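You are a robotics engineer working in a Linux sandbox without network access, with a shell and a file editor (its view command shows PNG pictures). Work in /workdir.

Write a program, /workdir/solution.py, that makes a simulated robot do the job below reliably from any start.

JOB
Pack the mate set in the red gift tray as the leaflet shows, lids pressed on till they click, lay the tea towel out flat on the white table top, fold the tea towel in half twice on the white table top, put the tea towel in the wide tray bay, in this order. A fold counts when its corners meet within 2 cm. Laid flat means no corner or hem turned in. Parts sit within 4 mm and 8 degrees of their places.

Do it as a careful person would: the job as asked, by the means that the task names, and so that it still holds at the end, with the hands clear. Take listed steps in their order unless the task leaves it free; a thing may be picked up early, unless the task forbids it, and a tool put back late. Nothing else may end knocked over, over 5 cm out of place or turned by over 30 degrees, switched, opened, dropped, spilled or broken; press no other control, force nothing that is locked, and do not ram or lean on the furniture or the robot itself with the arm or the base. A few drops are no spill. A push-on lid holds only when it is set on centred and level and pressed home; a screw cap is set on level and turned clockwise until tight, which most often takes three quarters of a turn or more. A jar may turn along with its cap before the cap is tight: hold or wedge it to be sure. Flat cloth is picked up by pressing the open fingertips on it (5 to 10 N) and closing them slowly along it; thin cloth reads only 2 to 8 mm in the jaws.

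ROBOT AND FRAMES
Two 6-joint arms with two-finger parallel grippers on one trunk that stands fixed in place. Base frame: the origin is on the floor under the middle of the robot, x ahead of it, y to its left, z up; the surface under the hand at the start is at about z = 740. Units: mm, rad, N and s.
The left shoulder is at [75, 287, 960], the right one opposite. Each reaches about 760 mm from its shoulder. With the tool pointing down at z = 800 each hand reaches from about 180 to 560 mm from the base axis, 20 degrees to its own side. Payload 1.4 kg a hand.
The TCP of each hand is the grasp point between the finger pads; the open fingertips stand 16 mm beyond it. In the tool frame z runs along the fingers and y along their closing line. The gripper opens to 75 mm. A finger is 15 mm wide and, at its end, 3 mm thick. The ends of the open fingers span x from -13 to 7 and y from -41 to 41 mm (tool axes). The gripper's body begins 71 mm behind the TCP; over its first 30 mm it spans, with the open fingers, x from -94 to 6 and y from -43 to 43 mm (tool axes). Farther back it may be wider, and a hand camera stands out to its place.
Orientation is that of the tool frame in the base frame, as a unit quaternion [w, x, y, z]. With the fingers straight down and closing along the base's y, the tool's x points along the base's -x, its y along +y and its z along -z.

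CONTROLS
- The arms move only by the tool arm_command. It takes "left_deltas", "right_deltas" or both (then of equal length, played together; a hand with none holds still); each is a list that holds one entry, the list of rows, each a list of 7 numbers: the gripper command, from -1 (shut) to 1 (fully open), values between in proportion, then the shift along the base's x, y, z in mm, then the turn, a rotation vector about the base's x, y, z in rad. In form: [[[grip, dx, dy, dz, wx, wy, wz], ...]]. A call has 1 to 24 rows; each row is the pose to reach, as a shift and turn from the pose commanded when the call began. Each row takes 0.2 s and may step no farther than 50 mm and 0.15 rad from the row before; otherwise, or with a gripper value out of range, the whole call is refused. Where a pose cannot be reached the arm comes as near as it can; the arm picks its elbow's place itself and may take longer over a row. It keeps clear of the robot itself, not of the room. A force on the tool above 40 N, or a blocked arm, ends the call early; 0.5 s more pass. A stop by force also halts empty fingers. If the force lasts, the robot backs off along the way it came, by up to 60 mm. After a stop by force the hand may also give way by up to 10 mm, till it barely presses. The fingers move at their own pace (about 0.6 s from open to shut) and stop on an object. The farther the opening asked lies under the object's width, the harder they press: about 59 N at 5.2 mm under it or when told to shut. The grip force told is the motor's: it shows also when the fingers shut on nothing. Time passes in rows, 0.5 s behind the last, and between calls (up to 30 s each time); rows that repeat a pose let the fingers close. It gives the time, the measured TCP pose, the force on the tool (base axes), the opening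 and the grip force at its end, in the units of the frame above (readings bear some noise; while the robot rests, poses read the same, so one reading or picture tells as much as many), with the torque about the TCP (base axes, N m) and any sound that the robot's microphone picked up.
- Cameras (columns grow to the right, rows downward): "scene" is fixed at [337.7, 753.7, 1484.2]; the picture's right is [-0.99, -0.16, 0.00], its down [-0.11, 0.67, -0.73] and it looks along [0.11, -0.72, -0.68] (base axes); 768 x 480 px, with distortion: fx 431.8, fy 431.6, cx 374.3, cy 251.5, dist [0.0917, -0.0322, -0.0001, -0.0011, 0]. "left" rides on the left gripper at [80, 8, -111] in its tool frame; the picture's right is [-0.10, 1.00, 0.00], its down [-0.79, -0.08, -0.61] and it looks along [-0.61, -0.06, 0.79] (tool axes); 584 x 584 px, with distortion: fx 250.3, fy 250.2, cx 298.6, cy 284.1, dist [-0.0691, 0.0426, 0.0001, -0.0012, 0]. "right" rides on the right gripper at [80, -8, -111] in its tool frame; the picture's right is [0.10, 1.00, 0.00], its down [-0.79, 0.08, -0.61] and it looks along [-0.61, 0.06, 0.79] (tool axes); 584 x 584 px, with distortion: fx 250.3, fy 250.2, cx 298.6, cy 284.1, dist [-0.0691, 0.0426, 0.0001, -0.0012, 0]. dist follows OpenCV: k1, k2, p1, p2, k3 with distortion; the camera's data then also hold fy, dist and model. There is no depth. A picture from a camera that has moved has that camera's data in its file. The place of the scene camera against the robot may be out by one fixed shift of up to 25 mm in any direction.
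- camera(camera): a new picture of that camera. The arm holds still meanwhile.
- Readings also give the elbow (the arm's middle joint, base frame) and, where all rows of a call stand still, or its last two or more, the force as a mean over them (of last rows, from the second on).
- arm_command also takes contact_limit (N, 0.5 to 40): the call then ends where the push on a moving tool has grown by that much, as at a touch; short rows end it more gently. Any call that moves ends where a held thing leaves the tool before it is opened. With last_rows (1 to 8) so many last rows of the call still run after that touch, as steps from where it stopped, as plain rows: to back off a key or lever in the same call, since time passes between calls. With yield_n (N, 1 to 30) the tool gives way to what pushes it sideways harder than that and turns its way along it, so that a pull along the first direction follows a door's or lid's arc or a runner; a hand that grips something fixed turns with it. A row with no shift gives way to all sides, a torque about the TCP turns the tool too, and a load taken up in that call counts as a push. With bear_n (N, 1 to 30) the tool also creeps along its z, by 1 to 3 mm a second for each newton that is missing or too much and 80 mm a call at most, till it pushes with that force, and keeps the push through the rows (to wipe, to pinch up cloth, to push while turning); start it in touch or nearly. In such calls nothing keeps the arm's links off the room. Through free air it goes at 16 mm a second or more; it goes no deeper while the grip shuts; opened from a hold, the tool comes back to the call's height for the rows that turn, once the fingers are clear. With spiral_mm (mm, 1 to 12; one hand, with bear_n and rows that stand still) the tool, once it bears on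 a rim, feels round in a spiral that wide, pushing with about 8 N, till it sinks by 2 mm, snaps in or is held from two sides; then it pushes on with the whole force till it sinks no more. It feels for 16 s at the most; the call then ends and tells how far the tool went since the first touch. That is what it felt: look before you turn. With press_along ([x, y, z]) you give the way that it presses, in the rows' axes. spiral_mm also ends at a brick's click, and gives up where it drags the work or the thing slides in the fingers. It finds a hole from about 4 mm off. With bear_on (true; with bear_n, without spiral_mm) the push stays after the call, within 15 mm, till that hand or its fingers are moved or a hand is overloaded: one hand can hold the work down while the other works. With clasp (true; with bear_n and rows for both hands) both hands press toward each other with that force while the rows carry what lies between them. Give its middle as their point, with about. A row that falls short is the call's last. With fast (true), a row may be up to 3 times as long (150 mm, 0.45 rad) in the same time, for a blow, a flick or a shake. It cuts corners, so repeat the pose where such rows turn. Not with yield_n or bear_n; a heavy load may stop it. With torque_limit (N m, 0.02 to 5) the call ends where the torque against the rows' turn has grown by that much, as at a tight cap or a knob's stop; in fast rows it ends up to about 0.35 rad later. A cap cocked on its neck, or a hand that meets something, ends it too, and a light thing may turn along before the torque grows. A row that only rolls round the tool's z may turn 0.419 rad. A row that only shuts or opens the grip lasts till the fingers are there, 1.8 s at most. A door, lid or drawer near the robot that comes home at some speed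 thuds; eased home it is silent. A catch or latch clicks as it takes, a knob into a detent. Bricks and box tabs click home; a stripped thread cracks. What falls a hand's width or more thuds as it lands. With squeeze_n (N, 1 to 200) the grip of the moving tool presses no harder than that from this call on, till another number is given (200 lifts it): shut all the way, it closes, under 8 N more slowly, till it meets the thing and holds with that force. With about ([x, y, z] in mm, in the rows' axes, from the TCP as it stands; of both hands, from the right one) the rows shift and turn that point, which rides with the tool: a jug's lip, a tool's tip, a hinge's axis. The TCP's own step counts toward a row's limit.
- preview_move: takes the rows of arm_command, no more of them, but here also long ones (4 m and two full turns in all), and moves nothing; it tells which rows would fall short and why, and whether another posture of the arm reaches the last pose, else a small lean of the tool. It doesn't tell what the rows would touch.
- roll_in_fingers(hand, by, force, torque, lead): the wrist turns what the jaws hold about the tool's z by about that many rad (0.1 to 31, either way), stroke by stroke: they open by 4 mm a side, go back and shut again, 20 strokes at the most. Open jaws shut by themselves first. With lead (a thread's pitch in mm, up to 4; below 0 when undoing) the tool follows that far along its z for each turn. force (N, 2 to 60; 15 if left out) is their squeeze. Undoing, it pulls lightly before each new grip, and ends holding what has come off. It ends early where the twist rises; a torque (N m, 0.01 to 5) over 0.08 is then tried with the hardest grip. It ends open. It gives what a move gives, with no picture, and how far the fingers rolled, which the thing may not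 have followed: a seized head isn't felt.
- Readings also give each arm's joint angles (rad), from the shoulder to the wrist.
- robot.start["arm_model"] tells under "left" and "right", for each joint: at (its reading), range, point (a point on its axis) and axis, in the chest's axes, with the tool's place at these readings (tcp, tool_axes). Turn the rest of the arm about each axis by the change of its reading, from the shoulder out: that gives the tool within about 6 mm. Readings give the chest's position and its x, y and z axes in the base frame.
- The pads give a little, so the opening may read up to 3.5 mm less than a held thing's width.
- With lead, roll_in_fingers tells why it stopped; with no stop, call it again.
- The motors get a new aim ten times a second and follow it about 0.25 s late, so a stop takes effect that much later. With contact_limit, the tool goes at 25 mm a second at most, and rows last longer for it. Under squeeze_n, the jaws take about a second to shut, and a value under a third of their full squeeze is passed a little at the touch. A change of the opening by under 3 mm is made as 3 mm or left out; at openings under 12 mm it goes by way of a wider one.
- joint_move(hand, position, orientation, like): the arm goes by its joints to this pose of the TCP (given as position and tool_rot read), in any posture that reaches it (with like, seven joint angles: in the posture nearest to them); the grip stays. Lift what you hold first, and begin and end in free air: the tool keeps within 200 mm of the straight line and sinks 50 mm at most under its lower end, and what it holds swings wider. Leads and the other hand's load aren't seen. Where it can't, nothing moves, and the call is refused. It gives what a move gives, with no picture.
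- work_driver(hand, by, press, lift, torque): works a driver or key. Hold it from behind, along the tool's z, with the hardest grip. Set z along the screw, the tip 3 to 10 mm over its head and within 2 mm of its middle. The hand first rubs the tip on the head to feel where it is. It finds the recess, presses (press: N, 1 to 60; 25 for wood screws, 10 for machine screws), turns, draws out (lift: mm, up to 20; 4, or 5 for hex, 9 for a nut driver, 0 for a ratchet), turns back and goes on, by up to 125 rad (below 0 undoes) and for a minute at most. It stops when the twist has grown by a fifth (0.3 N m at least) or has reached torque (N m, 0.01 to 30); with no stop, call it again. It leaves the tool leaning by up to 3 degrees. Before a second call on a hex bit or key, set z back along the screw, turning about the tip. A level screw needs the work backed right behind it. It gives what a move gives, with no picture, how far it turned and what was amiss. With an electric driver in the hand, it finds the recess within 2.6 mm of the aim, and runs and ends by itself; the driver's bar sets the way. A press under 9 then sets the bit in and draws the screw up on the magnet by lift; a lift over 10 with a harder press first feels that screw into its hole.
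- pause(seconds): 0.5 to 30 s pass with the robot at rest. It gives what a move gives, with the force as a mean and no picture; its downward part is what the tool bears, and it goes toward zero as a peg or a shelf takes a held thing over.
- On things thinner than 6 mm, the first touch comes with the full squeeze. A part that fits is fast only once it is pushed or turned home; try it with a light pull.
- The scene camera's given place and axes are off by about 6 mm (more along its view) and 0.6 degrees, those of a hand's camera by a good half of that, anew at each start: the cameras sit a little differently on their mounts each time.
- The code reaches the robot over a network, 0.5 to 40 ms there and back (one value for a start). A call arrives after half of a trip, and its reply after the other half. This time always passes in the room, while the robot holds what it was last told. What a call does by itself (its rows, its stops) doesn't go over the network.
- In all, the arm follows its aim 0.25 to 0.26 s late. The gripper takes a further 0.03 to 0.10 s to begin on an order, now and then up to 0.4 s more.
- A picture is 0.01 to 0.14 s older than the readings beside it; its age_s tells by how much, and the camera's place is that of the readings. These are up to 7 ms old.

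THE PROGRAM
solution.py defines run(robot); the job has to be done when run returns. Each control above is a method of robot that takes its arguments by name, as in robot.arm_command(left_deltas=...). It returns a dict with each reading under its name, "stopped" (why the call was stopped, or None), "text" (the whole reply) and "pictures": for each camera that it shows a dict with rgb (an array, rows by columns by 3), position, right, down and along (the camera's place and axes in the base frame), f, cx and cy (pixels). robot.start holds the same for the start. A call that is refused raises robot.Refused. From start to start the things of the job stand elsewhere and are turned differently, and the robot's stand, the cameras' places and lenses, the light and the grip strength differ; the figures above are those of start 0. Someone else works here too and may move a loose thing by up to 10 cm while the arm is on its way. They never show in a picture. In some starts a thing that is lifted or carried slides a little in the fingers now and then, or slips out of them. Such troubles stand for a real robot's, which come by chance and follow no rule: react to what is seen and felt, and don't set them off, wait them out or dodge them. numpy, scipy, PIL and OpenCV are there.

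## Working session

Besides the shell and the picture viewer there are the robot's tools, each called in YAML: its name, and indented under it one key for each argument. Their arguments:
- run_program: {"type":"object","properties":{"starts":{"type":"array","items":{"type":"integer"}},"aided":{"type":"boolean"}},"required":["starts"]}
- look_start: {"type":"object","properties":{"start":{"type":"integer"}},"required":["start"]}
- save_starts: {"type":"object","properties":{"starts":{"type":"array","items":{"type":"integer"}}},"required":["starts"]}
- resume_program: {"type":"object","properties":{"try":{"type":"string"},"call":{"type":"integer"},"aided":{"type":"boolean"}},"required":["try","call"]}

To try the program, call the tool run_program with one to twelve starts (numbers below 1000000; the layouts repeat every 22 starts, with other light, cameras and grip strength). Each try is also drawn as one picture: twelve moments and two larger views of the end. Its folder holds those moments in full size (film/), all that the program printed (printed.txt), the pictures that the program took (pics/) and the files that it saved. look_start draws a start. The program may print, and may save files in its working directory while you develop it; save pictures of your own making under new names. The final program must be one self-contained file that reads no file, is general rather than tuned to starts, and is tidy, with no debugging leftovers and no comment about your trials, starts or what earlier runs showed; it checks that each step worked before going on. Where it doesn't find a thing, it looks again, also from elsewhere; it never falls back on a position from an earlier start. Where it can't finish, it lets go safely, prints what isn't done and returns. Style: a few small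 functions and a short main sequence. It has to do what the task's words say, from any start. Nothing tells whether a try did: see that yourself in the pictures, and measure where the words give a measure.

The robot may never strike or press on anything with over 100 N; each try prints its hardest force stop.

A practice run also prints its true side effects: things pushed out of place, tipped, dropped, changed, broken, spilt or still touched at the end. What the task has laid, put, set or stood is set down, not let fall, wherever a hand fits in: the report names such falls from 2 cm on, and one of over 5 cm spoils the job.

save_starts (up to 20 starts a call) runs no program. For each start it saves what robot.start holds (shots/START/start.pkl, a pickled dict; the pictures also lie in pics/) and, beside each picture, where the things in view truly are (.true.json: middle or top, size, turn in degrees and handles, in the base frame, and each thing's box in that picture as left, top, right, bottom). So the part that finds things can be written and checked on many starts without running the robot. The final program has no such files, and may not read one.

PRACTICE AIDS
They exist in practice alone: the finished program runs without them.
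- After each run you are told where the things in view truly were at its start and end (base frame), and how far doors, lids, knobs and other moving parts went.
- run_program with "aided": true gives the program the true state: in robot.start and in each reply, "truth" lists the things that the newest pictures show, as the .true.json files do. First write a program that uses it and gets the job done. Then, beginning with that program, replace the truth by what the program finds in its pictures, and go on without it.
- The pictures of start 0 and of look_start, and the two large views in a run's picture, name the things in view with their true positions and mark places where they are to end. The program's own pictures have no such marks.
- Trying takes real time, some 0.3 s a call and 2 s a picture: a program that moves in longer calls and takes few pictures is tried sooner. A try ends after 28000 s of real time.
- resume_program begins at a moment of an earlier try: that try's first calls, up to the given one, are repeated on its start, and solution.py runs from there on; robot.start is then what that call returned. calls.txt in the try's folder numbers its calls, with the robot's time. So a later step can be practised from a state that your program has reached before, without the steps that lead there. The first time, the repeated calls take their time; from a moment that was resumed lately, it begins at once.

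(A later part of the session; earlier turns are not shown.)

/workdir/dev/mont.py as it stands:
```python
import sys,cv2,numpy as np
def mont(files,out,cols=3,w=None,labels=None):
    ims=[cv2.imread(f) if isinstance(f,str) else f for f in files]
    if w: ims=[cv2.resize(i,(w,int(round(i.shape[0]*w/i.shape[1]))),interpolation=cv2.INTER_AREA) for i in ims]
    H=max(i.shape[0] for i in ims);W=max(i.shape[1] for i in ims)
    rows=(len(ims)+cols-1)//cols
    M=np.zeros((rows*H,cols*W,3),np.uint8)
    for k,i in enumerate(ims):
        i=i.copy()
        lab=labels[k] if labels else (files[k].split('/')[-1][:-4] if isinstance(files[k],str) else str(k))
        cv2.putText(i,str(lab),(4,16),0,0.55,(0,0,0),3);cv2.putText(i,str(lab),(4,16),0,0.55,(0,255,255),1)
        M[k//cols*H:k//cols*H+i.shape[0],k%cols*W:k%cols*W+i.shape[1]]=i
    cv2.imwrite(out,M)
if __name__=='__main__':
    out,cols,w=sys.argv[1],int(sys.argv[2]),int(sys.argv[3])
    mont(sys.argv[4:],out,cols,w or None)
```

View /workdir/v/a.png

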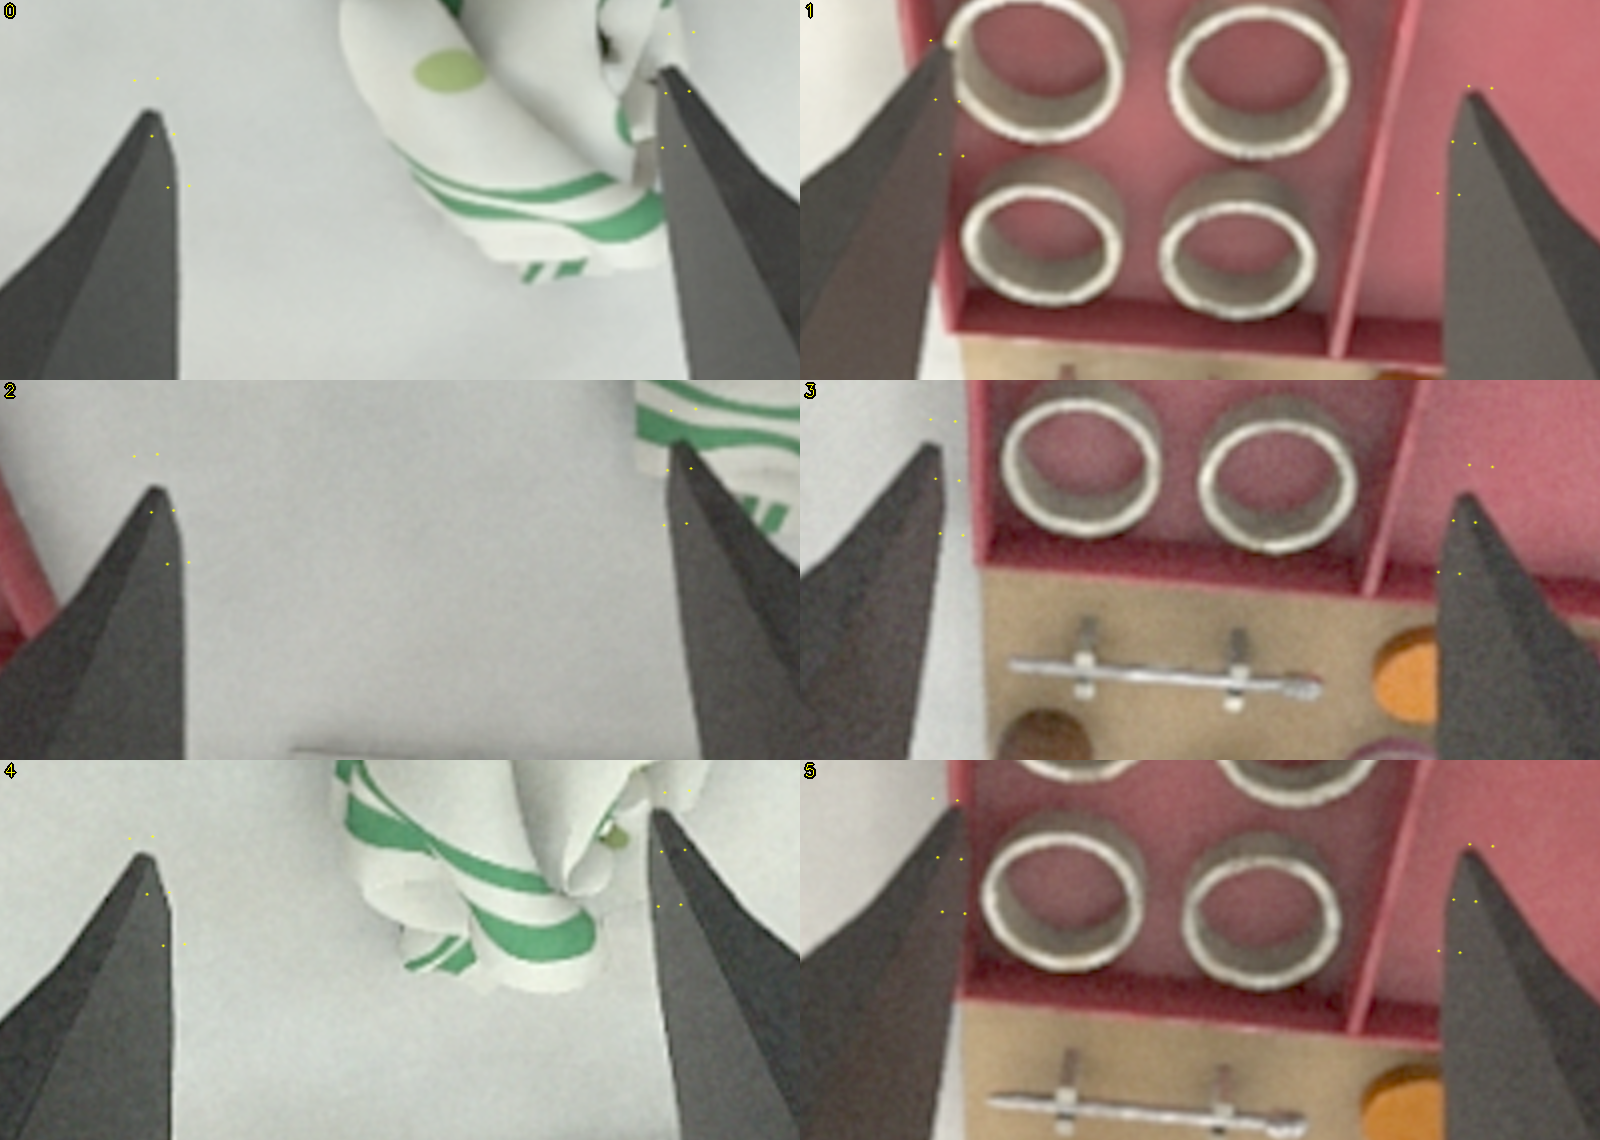

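```bash
cd /workdir && ls && cat src/core.py && cat src/debug.py
```

```text
build.py
dev
pics
runs
shots
solution.py
src
start0
v
"""Packs the mate set in the gift tray, then spreads, folds and packs the tea towel."""
import cv2
import numpy as np
from scipy.ndimage import map_coordinates
from scipy.optimize import least_squares
from scipy.spatial.transform import Rotation

TABLE = 740.0
UP = np.array([0.0, 0.0, 1.0])
DOWN = np.diag([-1.0, 1.0, -1.0])


class Trouble(Exception):
    """A step could not be done."""


# ---------------------------------------------------------------- geometry

def turn(rotvec):
    return cv2.Rodrigues(np.asarray(rotvec, float))[0]


def turn_vector(matrix):
    return Rotation.from_matrix(matrix).as_rotvec()


def about(axis, angle):
    return turn(np.eye(3)[axis] * angle)


def unit(v):
    v = np.asarray(v, float)
    return v / (np.linalg.norm(v, axis=-1, keepdims=True) + 1e-9)


def length(v):
    return np.linalg.norm(v, axis=-1)


def at(point, z):
    return np.array([point[0], point[1], z], float)


def heading(v):
    return np.degrees(np.arctan2(v[1], v[0]))


def toward(degrees):
    return np.array([np.cos(np.radians(degrees)), np.sin(np.radians(degrees)), 0.0])


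def wrap(degrees, period=360):
    return (degrees + period / 2) % period - period / 2


def facing(yaw, tilt=0.0):
    """Fingers down, camera looking toward `yaw`, fingertips swung forward by `tilt` degrees."""
    return about(2, np.radians(yaw)) @ about(1, -np.radians(tilt)) @ DOWN


# ---------------------------------------------------------------- arms

JOINT_LOW = np.array([-2.4, -1.35, 0.62, -1.45, -1.4, -1.96])
JOINT_HIGH = np.array([2.4, 1.95, 2.75, 1.45, 1.4, 1.96])
FRICTION = np.radians([0.25, 0.6, 0.5, 0.45, 0.35, 0.36])


def forward(q):
    """Pose of the TCP, from the foot of the arm, at the joint angles q."""
    frame = about(2, q[0])
    point = frame @ [20, 0, 0]
    for angle, link in ((q[1], [0, 0, 264]), (q[2] - np.pi / 2, [245, 0, 60]), (q[3] - np.pi / 2, [0, 0, -74])):
        frame = frame @ about(1, angle)
        point = point + frame @ link
    frame = frame @ about(0, q[4]) @ about(2, -q[5])
    return point + frame @ [-44, 0, -166], frame @ DOWN


def inverse(point, frame):
    """Joint angles for a pose of the TCP; beyond its reach the arm is taken as stretched."""
    wrist = point - frame @ [44, 0, 166]
    swing = np.arctan2(wrist[1], wrist[0])
    local = about(2, -swing) @ frame
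    pitch = np.arctan2(local[0, 2], -local[2, 2])
    out = np.hypot(wrist[0], wrist[1]) - 20 - 74 * np.sin(pitch)
    up = wrist[2] + 74 * np.cos(pitch)
    upper, fore = 264, np.hypot(245, 60)
    bend = np.arccos(np.clip((out ** 2 + up ** 2 - upper ** 2 - fore ** 2) / (2 * upper * fore), -1, 1))
    shoulder = np.arctan2(out, up) - np.arctan2(fore * np.sin(bend), upper + fore * np.cos(bend))
    elbow = bend + np.arctan2(60, 245)
    return np.array([swing, shoulder, elbow, np.pi - pitch - shoulder - elbow,
                     np.arcsin(np.clip(local[1, 2], -1, 1)), np.arctan2(local[1, 0], local[1, 1])])


class Arm:
    """One arm. Its poses are true ones: the readings, corrected by what its camera has seen."""

    def __init__(self, robot, name):
        self.robot, self.name = robot, name
        self.side = 1 if name == "left" else -1
        self.foot = np.array([60.0, 300.0 * self.side, 960.0])
        self.errors = np.zeros(9)
        self.sightings = []
        self.lens_shift = np.zeros(3)
        self.lag = np.zeros(6)
        self.read(robot.start)
        self.gap = self.opening

    def read(self, reply):
        w, x, y, z = reply[self.name + "_tool_rot"]
        self.read_frame = Rotation.from_quat([x, y, z, w]).as_matrix()
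        self.read_point = np.array(reply[self.name + "_position"], float)
        self.q = inverse(self.read_point - self.foot, self.read_frame)
        self.opening = reply[self.name + "_opening"]
        self.force = np.array(reply[self.name + "_wrist_force"], float)

    def pose(self, q=None, errors=None):
        errors = self.errors if errors is None else errors
        point, frame = forward((self.q if q is None else q) + errors[:6])
        return point + self.foot + errors[6:], frame

    @property
    def point(self):
        return self.pose()[0]

    @property
    def frame(self):
        return self.pose()[1]

    def joints(self, point, frame):
        return inverse(point - self.foot - self.errors[6:], frame) - self.errors[:6]

    def reaches(self, point, frame, margin=0.0):
        q = self.joints(point, frame)
        return bool(np.all(q > JOINT_LOW + margin) and np.all(q < JOINT_HIGH - margin))

    def bearing(self, point):
        return heading(np.asarray(point)[:2] - self.foot[:2])

    def leaned(self, point, frame):
        """The frame, swung outward just far enough for the arm to reach the point."""
        axis = toward(self.bearing(point) - 90)
        for angle in range(0, 100, 2):
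            swung = turn(axis * np.radians(angle)) @ frame
            if self.reaches(point, swung):
                return swung
        raise Trouble(f"the {self.name} hand cannot reach {np.round(point)}")

    def commands(self, poses):
        """Poses to command for these true poses, each joint led by its friction."""
        q, lag, result = self.q, self.lag, []
        for point, frame in poses:
            goal = self.joints(point, frame)
            lag = np.clip(lag + 8 * (goal - q), -FRICTION, FRICTION)
            q = goal
            result.append(q + lag)
        return result

    def follow(self, reply, command):
        """Takes in a reply and keeps track of how far the command leads each joint."""
        before = self.q
        self.read(reply)
        moved = self.q - before
        sliding = np.abs(moved) > 0.004
        self.lag = np.where(sliding, FRICTION * np.sign(moved), np.clip(command - self.q, -FRICTION, FRICTION))


def between(start, end, share):
    """The pose that lies this share of the way from one pose to another."""
    return (start[0] + (end[0] - start[0]) * share,
            turn(turn_vector(end[1] @ start[1].T) * share) @ start[1])


def in_rows(paths, step):
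    """Cuts paths of equally many poses into rows that are no longer than `step`."""
    here = {arm: arm.pose() for arm in paths}
    rows = {arm: [] for arm in paths}
    for index in range(len(next(iter(paths.values())))):
        count = max(max(length(path[index][0] - here[arm][0]) / step,
                        length(turn_vector(path[index][1] @ here[arm][1].T)) / 0.1) for arm, path in paths.items())
        count = max(1, int(np.ceil(count)))
        for arm, path in paths.items():
            for k in range(1, count + 1):
                point, frame = between(here[arm], path[index], k / count)
                rows[arm].append((point, frame if arm.reaches(point, frame, -0.05) else arm.leaned(point, frame)))
            here[arm] = path[index]
    return rows


def play(rows, gaps=None, **options):
    """Sends rows of true poses, and optionally of finger gaps, in as many calls as it takes."""
    count = len(next(iter(rows.values())))
    for first in range(0, count, 24):
        deltas, last = {}, {}
        for arm, poses in rows.items():
            origin = previous = forward(arm.q + arm.lag)
            deltas[arm.name + "_deltas"] = [lines := []]
            for k, command in enumerate(arm.commands(poses[first:first + 24])):
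                pose = forward(command)
                size = max(length(pose[0] - previous[0]) / 49, length(turn_vector(pose[1] @ previous[1].T)) / 0.145)
                previous = pose = between(previous, pose, 1 / max(size, 1))
                arm.gap = gaps[arm][first + k] if gaps and arm in gaps else arm.gap
                lines.append([float(v) for v in (np.clip(arm.gap / 37.5 - 1, -1, 1), *(pose[0] - origin[0]),
                                                 *turn_vector(pose[1] @ origin[1].T))])
            last[arm] = inverse(*previous)
        reply = arm.robot.arm_command(**deltas, **options)
        for arm in rows:
            arm.follow(reply, last[arm])
        note(reply, rows, first, options)  #D
        if reply["stopped"]:
            break
    return reply


def travel(paths, step=35.0, within=8.0, **options):
    """Moves one or both hands along their paths, and makes up for a miss at the end."""
    reply = play(in_rows(paths, step), **options)
    for _ in range(4):
        if reply["stopped"] or all(length(arm.point - path[-1][0]) < within for arm, path in paths.items()):
            break
        reply = play(in_rows({arm: path[-1:] for arm, path in paths.items()}, step), **options)
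    return reply


def move(arm, point, frame=None, **options):
    return travel({arm: [(np.asarray(point, float), arm.frame if frame is None else frame)]}, **options)


def fingers(gaps, rows=3, **options):
    """Takes the fingers of one or both hands to these gaps while the hands hold still."""
    return play({arm: [arm.pose()] * (rows + 1) for arm in gaps},
                {arm: [*np.linspace(arm.gap, gap, rows + 1)[1:], gap] for arm, gap in gaps.items()}, **options)


import pickle, time, traceback
np.set_printoptions(precision=1, suppress=True, linewidth=200)
LOG = open("log.txt", "w")
PICS = []
TRUTH = {}
T0 = time.time()
def say(*a):
    print(*a, file=LOG, flush=True)
def note(reply, rows, first, options):
    for arm, poses in rows.items():
        p, R = poses[min(first + 23, len(poses) - 1)]
        say(f"  t{reply['time_s']:.1f} r{time.time()-T0:.0f} {arm.name[0]} n{len(poses)}", p, 'e', arm.point - p, np.degrees(turn_vector(arm.frame @ R.T)), 'F', arm.force, 'op', arm.opening, options or '', reply['stopped'] or '')
    extra = [l for l in reply['text'].split('\n') if not l.startswith(('left_', 'right_', 'chest', 'time_s')) and 'joints allow' not in l]
    if extra: say('    >>', extra)
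def keep(reply, name, arm=None, tag=''):
    p = reply['pictures'][name]
    for t in reply.get('truth') or []: TRUTH[t['name']] = t
    PICS.append(dict(cam=name, tag=tag, taken=reply.get('taken'), pic={k: (cv2.imencode('.png', np.array(p[k]))[1] if k == 'rgb' else p[k]) for k in p.keys()}, truth=reply.get('truth'),
        arm=arm and {k: v for k, v in arm.__dict__.items() if k not in ('robot', 'sightings')}))
    t = TRUTH.get('tea towel')
    say('PIC', len(PICS) - 1, name, tag, *((np.array(t['own_corners']).astype(int).tolist(), t['lies_open'], t['top_z']) if t and (tag.startswith('T') or name == 'scene') else ()))
def shot(robot, name, arm=None, tag='T'):
    keep(robot.camera(camera=name), name, arm, tag)
def corners():
    return np.array(TRUTH['tea towel']['own_corners'])
def run(robot):
    try:
        main(robot)
    except Exception:
        say(traceback.format_exc()); print(traceback.format_exc()[-600:])
    pickle.dump(PICS, open('log.pkl', 'wb'))
```

```bash
cd /workdir && cat src/x1.py && cat dev/vis.py dev/fit1.py dev/fit2.py dev/show.py
```

```text
def level(arm, p, yaw):
    for t in range(0, 60, 3):
        if arm.reaches(at(p, 760), facing(yaw, t), .03) and arm.reaches(at(p, 830), facing(yaw, t)): return facing(yaw, t)
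    raise Trouble(f'no level pose {p} {yaw}')
def tip(R): return R @ [-3, 0, 16]
def pinch(spots, gap=36, high=860):
    P = {a: (at(p, TABLE) - tip(R), R) for a, (p, R) in spots.items()}
    fingers({a: gap for a in P})
    travel({a: [(at(p, high), a.leaned(at(p, high), R)), (p + 25 * UP, R)] for a, (p, R) in P.items()}, within=3)
    for a, (p, R) in P.items():
        shot(a.robot, a.name, a)
        move(a, p + 4 * UP, R, step=10, within=20)
        play({a: [a.pose()] * 3}, bear_n=7)
        fingers({a: 0}, rows=6, bear_n=7)
        shot(a.robot, a.name, a)
        move(a, p + 12 * UP, R, within=6)
def carry(paths, yaws, **kw):
    out = {}
    for a, pts in paths.items():
        out[a] = [(np.array(p, float), a.leaned(np.array(p, float), facing(yaws[a]))) for p in pts]
    return travel(out, **kw)
def main(robot):
    L, R = Arm(robot, 'left'), Arm(robot, 'right')
    shot(robot, 'scene'); shot(robot, 'right', R); shot(robot, 'left', L)
    c = corners(); y0 = TRUTH['red gift tray']['centre'][1] + 212 + 45; x0 = TRUTH['red gift tray']['centre'][0] - 310
    d = unit(c[1] - c[3])
    p1 = c[1] - 15 * d; p3 = c[3] + 15 * d
    yl = heading(d); yr = 75
    pinch({L: (p1, level(L, p1, yl))})
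    carry({L: [at(p1, 800), [480, y0 + 400, 800]]}, {L: 0})
    shot(robot, 'scene'); shot(robot, 'left', L); c = corners(); d = unit(c[1] - c[3]); p3 = c[3] + 15 * d
    pinch({R: (p3, level(R, p3, yr))}, high=900)
    Y = {L: 0, R: 30}
    carry({L: [[480, y0 + 450, 900], [450, y0 + 545, 1070]], R: [at(p3, 900), [450, y0, 1070]]}, Y)
    shot(robot, 'scene')
    carry({L: [[520, y0 + 545, 1040]], R: [[520, y0, 1040]]}, Y)
    carry({L: [[440, y0 + 545, 920], [330, y0 + 545, 820], [230 + x0, y0 + 545, 770]], R: [[440, y0, 920], [330, y0, 820], [230 + x0, y0, 770]]}, Y, step=25)
    shot(robot, 'scene')
    fingers({R: 40})
    carry({R: [at(R.point, 850), [380, y0 + 120, 950]]}, {R: 45}); shot(robot, 'right', R); shot(robot, 'scene')
    c = corners(); d = unit(c[0] - (c[1] + c[3]) / 2); p0 = c[0] - 18 * d
    pinch({R: (p0, level(R, p0, 45))})
    Y = {L: 0, R: 45}
    y0 += 10
    carry({L: [[300, y0 + 500, 900], [400, y0 + 435, 1130]], R: [at(p0 - [30, 40, 0], 900), [400, y0, 1130]]}, Y)
    shot(robot, 'scene')
    carry({L: [[540, y0 + 435, 1110]], R: [[540, y0, 1110]]}, Y)
    carry({L: [[460, y0 + 435, 980], [330, y0 + 435, 840], [210 + x0, y0 + 435, 765]], R: [[460, y0, 980], [330, y0, 840], [210 + x0, y0, 765]]}, Y, step=25)
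    shot(robot, 'scene')
    fingers({R: 40, L: 40})
    carry({R: [at(R.point, 850), [400, y0 + 100, 960]], L: [at(L.point, 850), [420, y0 + 380, 970]]}, {R: 45, L: -10})
    shot(robot, 'right', R); shot(robot, 'left', L); shot(robot, 'scene')
from lib0 import *
from mont import mont
class Cam:
    def __init__(s,p):
        s.rgb=p['rgb'];s.C=np.array(p['position'],float)
        u,_,v=np.linalg.svd(np.array([p['right'],p['down'],p['along']],float).T);s.R=u@v
        s.f=np.array([p['f'],p['fy']]);s.c=np.array([p['cx'],p['cy']]);s.k=np.array(p['dist'],float)
        s.K=np.array([[s.f[0],0,s.c[0]],[0,s.f[1],s.c[1]],[0,0,1]])
    def proj(s,P,R=None,C=None):
        X=(np.asarray(P,float)-(s.C if C is None else C))@(s.R if R is None else R)
        z=np.maximum(X[...,2],1e-3);x=X[...,0]/z;y=X[...,1]/z;r2=np.minimum(x*x+y*y,4);k1,k2,p1,p2,_=s.k
        d=1+k1*r2+k2*r2*r2
        return np.stack([x*d+2*p1*x*y+p2*(r2+2*x*x),y*d+p1*(r2+2*y*y)+2*p2*x*y],-1)*s.f+s.c
    def ray(s,uv):
        n=cv2.undistortPointsIter(np.asarray(uv,float).reshape(-1,1,2),s.K,s.k,None,None,(3,30,1e-6)).reshape(-1,2)
        return np.c_[n,np.ones(len(n))]@s.R.T
    def onz(s,uv,z):
        d=s.ray(uv);return s.C+d*((z-s.C[2])/d[:,2])[:,None]
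    def ortho(s,x0,x1,y0,y1,z,res=1.):
        X,Y=np.meshgrid(np.arange(x1,x0,-res),np.arange(y1,y0,-res),indexing='ij')
        uv=s.proj(np.dstack([X,Y,np.full(X.shape,z)])).astype(np.float32)
        return cv2.remap(s.rgb,uv[...,0],uv[...,1],cv2.INTER_CUBIC)
def circ(c,r,z,n=48):
    a=np.linspace(0,2*np.pi,n,endpoint=False);return np.c_[c[0]+r*np.cos(a),c[1]+r*np.sin(a),np.full(n,z)]
def seg(a,b,n=20): return np.linspace(a,b,n)
def rect(c,hx,hy,z,n=20):
    P=[[c[0]+i*hx,c[1]+j*hy,z] for i,j in((-1,-1),(1,-1),(1,1),(-1,1))]
    return np.vstack([seg(P[i],P[(i+1)%4],n) for i in range(4)])
def draw(cam,sets,sc=2,col=(0,255,255),im=None):
    if im is None: im=cv2.resize(cam.rgb[...,::-1],None,fx=sc,fy=sc,interpolation=cv2.INTER_CUBIC)
    for P in sets:
        for u in (cam.proj(P)+.5)*sc-.5:
            if abs(u).max()<5000:cv2.circle(im,(int(u[0]*16),int(u[1]*16)),16,col,-1,cv2.LINE_AA,4)
    return im
def th(e,n): return next((t for t in e['truth'] if t['name']==n),None)
from vis import *
from scipy.ndimage import map_coordinates
from scipy.optimize import least_squares
def rv(w): return cv2.Rodrigues(np.asarray(w,float))[0]
def samp(im,uv): 
    return map_coordinates(im,[uv[...,1],uv[...,0]],order=1,mode='nearest')
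def vis_ok(uv):
    u,v=uv[...,0],uv[...,1]
    return (u>4)&(u<579)&(v>4)&(v<np.where((u>95)&(u<480),np.minimum(370,235+np.minimum(np.abs(u-228),np.abs(u-365))*1.0),420))
def chans(rgb):
    f=cv2.GaussianBlur(rgb.astype(np.float32),(0,0),0.8)+4
    r,g,b=f[...,0],f[...,1],f[...,2]
    return dict(red=np.log(r/g),G=g/100,col=np.log(f.max(2)/f.min(2)),rb=np.log(r/b),gb=np.log(g/b))
def coarse(c,e):
    h=e['cam'];tcp=np.array(e['st'][h+'_position']);t=np.array(th(e,'red gift tray')['centre'] if th(e,'red gift tray') else e['tray'])
    ch=chans(c.rgb);red=((ch['red']>0.65)&(ch['gb']>-0.45)&(ch['gb']<0.25)).astype(np.float32)
    red=cv2.GaussianBlur(red,(0,0),3)
    P=[rect(t,140,202,770,40),rect(t,162,225,755,40)];W=[np.ones(160),-np.ones(160)]
    P=np.vstack(P);W=np.concatenate(W)
    best=None
    g=np.radians(np.arange(-9,9.1,1.5))
    for a in g:
      for b in g:
        for d in g:
            Q=rv([a,b,d]);uv=c.proj(P,Q@c.R,tcp+Q@(c.C-tcp));ok=vis_ok(uv)
            s=((samp(red,uv)-.5)*W)[ok].sum()
            if best is None or s>best[0]:best=(s,Q)
    Q=best[1];c.R=Q@c.R;c.C=tcp+Q@(c.C-tcp)
if __name__=='__main__':
    ims=[]
    for run,idx in(('005_start6',(0,18,20)),('005_start3',(0,4))):
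      L=pickle.load(open(f'../runs/{run}/log.pkl','rb'))
      for i in idx:
        e=L[i];c=Cam(e['pic']);t=np.array(th(e,'red gift tray')['centre']);coarse(c,e)
        im=c.ortho(t[0]-170,t[0]+170,t[1]-230,t[1]+30,765,0.5)[...,::-1].copy()
        for k in range(-150,151,50):cv2.line(im,(0,(170-k)*2),(20,(170-k)*2),(255,255,0));cv2.putText(im,str(k),(22,(170-k)*2),0,.4,(255,255,0))
        for k in range(-200,1,50):cv2.line(im,((30-k)*2,0),((30-k)*2,700),(255,255,0));cv2.putText(im,str(k),((30-k)*2,30),0,.4,(255,255,0))
        ims.append(im)
    mont(ims[:3],'../v/a.png',3)
from fit1 import *
import sys
G0=dict(rx0=0,rx1=90,ry0=-80,ry1=-165,ro=34,ri=30,rz=765,hx=150,hy=212.5,tz=774,lr=28,lz=761,cx=-92,cy0=-87,cy1=-163,cz=770,cw=4,ca=7,cb=15)
def model(g,t,C,lids):
    """returns points, tangents, 'bright side' points, channel"""
    out=[]
    a=np.linspace(0,2*np.pi,32,endpoint=False);n=np.c_[np.cos(a),np.sin(a),0*a];tg=np.c_[-np.sin(a),np.cos(a),0*a]
    for x in(g['rx0'],g['rx1']):
        for y in(g['ry0'],g['ry1']):
            c=np.array([t[0]+x,t[1]+y,g['rz']])
            out.append((c+n*g['ro'],tg,-n,0));out.append((c+n*g['ri'],tg,n,0))
    for ax,sg in((0,1),(0,-1),(1,1),(1,-1)):
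        h=[g['hx'],g['hy']];h0=[150,212.5];s=np.linspace(-1,1,40)*(h0[1-ax]-12)
        P=np.zeros((40,3));P[:,ax]=t[ax]+sg*h[ax];P[:,1-ax]=t[1-ax]+s
        P[:,2]=741 if (C[ax]-t[ax])*sg>h0[ax] else g['tz']
        T=np.zeros((40,3));T[:,1-ax]=1;N=np.zeros((40,3));N[:,ax]=-sg
        out.append((P,T,N,1))
    for l in lids:
        P=np.array([l[0],l[1],0])+n*g['lr'];P[:,2]=np.where(((C-[l[0],l[1],0])[:2]@n[:,:2].T)>28,746.5,g['lz'])
        out.append((P,tg,-n,l[2]))
    for y in(g['cy0'],g['cy1']):
        for sx in(-1,1):
            m=(g['ca']+g['cb'])/2
            for d in(-1.5,1.5):
                P=np.array([[sx*g['ca'],d,0],[sx*g['cb'],d,0],[sx*m+d,g['cw'],0],[sx*m+d,-g['cw'],0]])+[t[0]+g['cx'],t[1]+y,g['cz']]
                out.append((P,np.array([[0,1,0],[0,1,0],[1,0,0],[1,0,0.]]),np.array([[sx,0,0],[-sx,0,0],[0,-1,0],[0,1,0.]]),0))
    return np.vstack([o[0] for o in out]),np.vstack([o[1] for o in out]),np.vstack([o[2] for o in out]),np.concatenate([[o[3]]*len(o[0]) for o in out])
def search(c,ch,P,T,N,K,w):
    uv=c.proj(P);t=c.proj(P+T*.5)-uv;n=np.c_[-t[:,1],t[:,0]];n/=np.linalg.norm(n,axis=1)[:,None]+1e-9
    n*=np.sign(((c.proj(P+N*.5)-uv)*n).sum(1))[:,None]
    s=np.arange(-w-1,w+1.01,.5);U=uv[:,None]+n[:,None]*s[None,:,None]
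    V=np.zeros(U.shape[:2]);
    for k,im in enumerate(ch):V[K==k]=samp(im,U[K==k])
    dark=samp(ch[-1],U)
    D=V[:,4:]-V[:,:-4];s=s[2:-2];j=np.clip(D.argmax(1),1,D.shape[1]-2);i=np.arange(len(j))
    a,b,d=D[i,j-1],D[i,j],D[i,j+1];off=s[j]+.5*np.clip(.5*(a-d)/(a-2*b+d-1e-9),-1,1)
    ok=vis_ok(uv)&(b>0.15)&(b>=a)&(b>=d)&((P-c.C)@c.R[:,2]>30)&(dark.max(1)<.5)
    return uv+n*off[:,None],n,ok
def prep(c):
    h=chans(c.rgb);f=c.rgb.astype(np.float32)
    dark=((f.max(2)<75)&(f.max(2)-f.min(2)<22)).astype(np.float32);dark=cv2.morphologyEx(dark,cv2.MORPH_OPEN,np.ones((5,5)))
    return [h['G'],h['red'],-h['red'],-h['gb'],h['rb'],dark]
def load(run):
    L=pickle.load(open(f'../runs/{run}/log.pkl','rb'));T={}
    for e in L:
        for q in e['truth']:T[q['name']]=q
    for e in L:
        e['tray']=T['red gift tray']['centre'];e['lids']=[T[n+' tin lid']['centre'][:2]+[k] for n,k in(('green',2),('pink',3),('orange',4))]
        e['c']=c=Cam(e['pic']);e['R0']=c.R.copy();e['C0']=c.C.copy();e['ch']=prep(c);e['run']=run
    return L
def refine(e,g,ws=(10,6,4,2.5,2)):
    c=e['c'];tcp=np.array(e['st'][e['cam']+'_position']);off=e['R0'].T@(tcp-e['C0'])
    for w in ws:
        P,T,N,K=model(g,e['tray'],c.C,e['lids']);m,n,ok=search(c,e['ch'],P,T,N,K,w)
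        e['obs']=(m,n,ok,c.C.copy())
        if ok.sum()<30:e['n']=0;return
        def f(x):
            R_=rv(x[:3]/300)@c.R;C=c.C+x[3:]
            return np.r_[((c.proj(P[ok],R_,C)-m[ok])*n[ok]).sum(1),(C+R_@off-tcp)/15]
        r=least_squares(f,np.zeros(6),loss='soft_l1',f_scale=max(.4,w/8));x=r.x
        c.R=rv(x[:3]/300)@c.R;c.C=c.C+x[3:]
    res=r.fun[:-3];e['n']=int((abs(res)<1).sum());e['rms']=np.median(abs(res));e['cov']=np.linalg.inv(r.jac.T@r.jac);e['fr']=e['n']/max(1,vis_ok(c.proj(P)).sum())
if __name__=='__main__':
    L=sum([load(r) for r in('005_start3','005_start6','005_start17')],[]);g=dict(G0)
    for e in L:coarse(e['c'],e);refine(e,g,(14,10,6,4,3))
    keys=[k for k in g if k not in('hx','hy')]
    for it in range(5):
        good=[e for e in L if e['n']>200 and e['rms']<.6]
        A=np.eye(len(keys))*1e-2;b=np.zeros(len(keys))
        for e in good:
            c=e['c'];m,n,ok,C=e['obs']
            def f(x):
                gg=dict(g);gg.update({k:g[k]+v for k,v in zip(keys,x[6:])})
                return ((c.proj(model(gg,e['tray'],C,e['lids'])[0][ok],rv(x[:3]/300)@c.R,c.C+x[3:6])-m[ok])*n[ok]).sum(1)
            x=np.zeros(6+len(keys));r0=f(x);J=np.array([(f(d*.01)-r0)/.01 for d in np.eye(len(x))]).T
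            w=1/(1+(r0/.7)**2);H=J.T@(J*w[:,None]);v=J.T@(w*r0)
            S=H[6:,:6]@np.linalg.inv(H[:6,:6]);A+=H[6:,6:]-S@H[:6,6:];b+=v[6:]-S@v[:6]
        d=-np.linalg.solve(A,b);g.update({k:g[k]+v for k,v in zip(keys,d)})
        print(len(good),{k:round(float(v),1) for k,v in g.items()})
        for e in L:refine(e,g,(4,3,2))
    for e in L:e.pop('ch')
    pickle.dump((L,g),open('fit2.pkl','wb'))
    np.set_printoptions(precision=2)
    for e in L:
        c=e['c'];h=e['cam'];tcp=np.array(e['st'][h+'_position']);off=e['R0'].T@(tcp-e['C0'])
        if e['n']>120 and e['rms']<.5:print(e['run'][4:],h[0],e['n'],'%.2f'%e['rms'],np.array(e['st'][h+'_joint angles'])[[0,1,3,4,5,6]],'drot',np.degrees(Rot.from_matrix(c.R@e['R0'].T).as_rotvec()).round(1),'dtcp',(c.C+c.R@off-tcp).round(1))
import sys,pickle,cv2,glob
from mont import mont
def pics(run):
    L=pickle.load(open(glob.glob(f'/workdir/runs/{run}')[0]+'/log.pkl','rb'))
    for e in L:e['pic']['rgb']=cv2.imdecode(e['pic']['rgb'],1)
    return L
if __name__=='__main__':
    cols,w=int(sys.argv[1]),int(sys.argv[2]);ims=[];labs=[]
    for a in sys.argv[3:]:
        run,_,sel=a.partition(':');L=pics(run)
        if sel in('scene','left','right'):I=[i for i,e in enumerate(L) if e['cam']==sel]
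        elif sel.startswith('@'):I=[i for i,e in enumerate(L) if e['tag'].startswith(sel[1:])]
        elif '-' in sel[1:] and ',' not in sel:a,b=sel.split('-');I=range(int(a),min(int(b)+1,len(L)))
        elif sel:I=[int(s)%len(L) for s in sel.split(',')]
        else:I=range(len(L))
        for i in I:
            im=L[i]['pic']['rgb'][...,::-1]
            if L[i]['cam']!='scene':im=im[:400]
            ims.append(im);labs.append(f"{run.split('start')[-1]}:{i} {L[i]['cam'][0]} {L[i]['tag']}")
    mont(ims,'/workdir/v/a.png',cols,w,labs)
```

```bash
cd /workdir && cat dev/fit3.py dev/mont.py build.py; ls runs/005_start6 runs/006_start0 shots/3 shots/3/pics; cat shots/3/pics/*right*.true.json | head -c 3000
```

```text
from fit2 import *
np.set_printoptions(precision=2)
def Rx(a):return rv([a,0,0])
def Ry(a):return rv([0,a,0])
def Rz(a):return rv([0,0,a])
def frames(h,q):
    R=Rz(q[0]);p=BASE[h].copy();A=[[0,0,1.]];P=[p.copy()]
    p=p+R@[20,0,0];A.append(R[:,1]);P.append(p);R=R@Ry(q[1]);p=p+R@[0,0,264]
    A.append(R[:,1]);P.append(p);R=R@Ry(q[2]-np.pi/2);p=p+R@[245,0,60]
    A.append(R[:,1]);P.append(p);R=R@Ry(q[3]-np.pi/2);p=p+R@[0,0,-74]
    A.append(R[:,0]);P.append(p);R=R@Rx(q[4])
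    A.append(-R[:,2]);P.append(p);R=R@Rz(-q[5]);p=p+R@[-44,0,-166]
    return p,R@DOWN,np.array(P),np.array(A)
def jac(h,q):
    p,R,P,A=frames(h,q);return np.vstack([A.T,np.cross(A,p-P).T]),p,R,P,A
if __name__=='__main__':
  L,g=pickle.load(open('fit2.pkl','rb'))
  for run in('005_start3','005_start6','005_start17'):
   for h in('right','left'):
    E=[e for e in L if e['run']==run and e['cam']==h and e['n']>150 and e['rms']<.5]
    for mode in (('q',),('q','cam'),('q','cam','base'),('q','cam','base','sag')):
      H=[];Y=[];W=[]
      for e in E:
        tcp=np.array(e['st'][h+'_position']);Rt=quat(e['st'][h+'_tool_rot']);q=joints(h,tcp,Rt);J,p,R,P,A=jac(h,q);c=e['c']
        assert np.linalg.norm(p-tcp)<1 and abs(R-Rt).max()<.01,(p,tcp,R,Rt)
        C=e['C0'];cols=[np.r_[a*300,np.cross(a,C-pp)]*np.radians(3) for a,pp in zip(A,P)]
        if 'cam' in mode:cols+=[np.r_[a*300*np.radians(.4),0,0,0] for a in Rt.T]+[np.r_[0,0,0,a*3] for a in Rt.T]
        if 'base' in mode:cols+=[np.r_[a*300,np.cross(a,C-BASE[h])]*np.radians(1) for a in np.eye(3)[:2]]+[np.r_[0,0,0,a*3] for a in np.eye(3)]
        if 'sag' in mode:
            ms=[((P[1]+P[2])/2,1.5),((P[2]+P[3])/2,1.),((P[4]+p)/2*.6+.4*P[4],1.2)]
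            for j in(1,2,3):
                tq=sum(np.cross(m-P[j],[0,0,-9.8*w])@A[j]/1000 for m,w in ms[j-1:])
                cols.append(np.r_[A[j]*300,np.cross(A[j],C-P[j])]*np.radians(.3)*tq)
        H.append(np.array(cols).T);Y.append(np.r_[Rot.from_matrix(c.R@e['R0'].T).as_rotvec()*300,c.C-C])
        W.append(np.linalg.inv(e['cov']*9+np.diag([1,1,1,.5,.5,.5])))
      N=sum(a.T@w@a for a,w in zip(H,W))+np.eye(H[0].shape[1]);x=np.linalg.solve(N,sum(a.T@w@y for a,w,y in zip(H,W,Y)))
      r=np.array([y-a@x for a,y in zip(H,Y)]);r[:,:3]=np.degrees(r[:,:3]/300)
      print(run,h,len(E),mode,'res',r.std(0),'dq',x[:6]*3,x[6:].round(1))
import sys,cv2,numpy as np
def mont(files,out,cols=3,w=None,labels=None):
    ims=[cv2.imread(f) if isinstance(f,str) else f for f in files]
    if w: ims=[cv2.resize(i,(w,int(round(i.shape[0]*w/i.shape[1]))),interpolation=cv2.INTER_AREA) for i in ims]
    H=max(i.shape[0] for i in ims);W=max(i.shape[1] for i in ims)
    rows=(len(ims)+cols-1)//cols
    M=np.zeros((rows*H,cols*W,3),np.uint8)
    for k,i in enumerate(ims):
        i=i.copy()
        lab=labels[k] if labels else (files[k].split('/')[-1][:-4] if isinstance(files[k],str) else str(k))
        cv2.putText(i,str(lab),(4,16),0,0.55,(0,0,0),3);cv2.putText(i,str(lab),(4,16),0,0.55,(0,255,255),1)
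        M[k//cols*H:k//cols*H+i.shape[0],k%cols*W:k%cols*W+i.shape[1]]=i
    cv2.imwrite(out,M)
if __name__=='__main__':
    out,cols,w=sys.argv[1],int(sys.argv[2]),int(sys.argv[3])
    mont(sys.argv[4:],out,cols,w or None)
import sys
parts=sys.argv[1:]
src=''.join(open(f'src/{p}.py').read() for p in parts)
compile(src,'solution.py','exec')
open('solution.py','w').write(src)
runs/005_start6:
calls.txt
film
film.png
log.pkl
moves.pkl
pics
printed.txt
solution.py

runs/006_start0:
calls.txt
film
film.png
log.pkl
log.txt
pics
printed.txt
solution.py

shots/3:
pics
start.pkl

shots/3/pics:
000_left.json
000_left.png
000_left.true.json
000_right.json
000_right.png
000_right.true.json
000_scene.json
000_scene.png
000_scene.true.json
{"time_s": 0.0, "things": [{"name": "green yerba tin", "centre": [656.0, -364.0, 787.0], "size": [55.0, 55.0, 86.0], "yaw": 65.0, "tilt": 10, "foot_top_z": [738.0, 835.0]}, {"name": "pink sugar tin", "centre": [577.0, -576.0, 789.0], "size": [55.0, 55.0, 86.0], "yaw": 74.0, "tilt": 0, "foot_top_z": [746.0, 831.0], "box": [261, 328, 292, 371]}, {"name": "orange coffee tin", "centre": [618.0, -161.0, 787.0], "size": [55.0, 55.0, 86.0], "yaw": 132.0, "tilt": 11, "foot_top_z": [738.0, 836.0], "box": [449, 352, 497, 402]}, {"name": "wooden mate cup", "centre": [600.0, -465.0, 785.0], "size": [55.0, 52.0, 79.0], "yaw": -90.0, "tilt": 0, "foot_top_z": [746.0, 825.0], "box": [318, 340, 350, 389]}, {"name": "steel drinking straw", "centre": [517.0, -510.0, 770.0], "size": [155.0, 15.0, 15.0], "yaw": -90.0, "tilt": 9, "foot_top_z": [761.0, 779.0], "box": [274, 322, 355, 335]}, {"name": "green tin lid", "centre": [518.0, -215.0, 754.0], "size": [56.0, 56.0, 16.0], "yaw": -90.0, "tilt": 0, "foot_top_z": [746.0, 762.0], "box": [446, 319, 480, 344]}, {"name": "pink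 tin lid", "centre": [518.0, -295.0, 754.0], "size": [56.0, 56.0, 16.0], "yaw": -90.0, "tilt": 0, "foot_top_z": [746.0, 762.0], "box": [415, 317, 442, 339]}, {"name": "orange tin lid", "centre": [518.0, -375.0, 754.0], "size": [56.0, 56.0, 16.0], "yaw": -90.0, "tilt": 0, "foot_top_z": [746.0, 762.0]}, {"name": "tea towel", "centre": [360.0, 95.0, 769.0], "corners": [[261.0, 150.0, 754.0], [211.0, 46.0, 754.0], [463.0, 56.0, 755.0], [465.0, 138.0, 741.0]], "top_z": 825.0, "own_corners": [[335.0, 73.0, 741.0], [496.0, 90.0, 741.0], [413.0, 27.0, 782.0], [222.0, 47.0, 741.0]], "lies_open": 0.17, "box": [609, 312, 626, 332]}, {"name": "white table top", "top": [520.0, -90.0, 740.0], "size": [1210.0, 790.0], "yaw": -90.0}, {"name": "wide tray bay", "top": [310.0, -301.0, 745.0], "size": [234.0, 290.0], "yaw": -90.0}, {"name": "red gift tray", "centre": [310.0, -390.0, 757.0], "size": [425.0, 300.0, 35.0], "yaw": -90.0, "tilt": 0, "foot_top_z": [740.0, 775.0], "box": [266, 25, 657, 321]}, {"name": "mate set board", "centre": [560.0, -390.0, 758.0], "size": [430.0, 160.0, 36.0], "yaw": -90.0, "tilt": 0, "foot_top_z": [740.0, 776.0], "box": [264, 300, 487, 361]}]}
```

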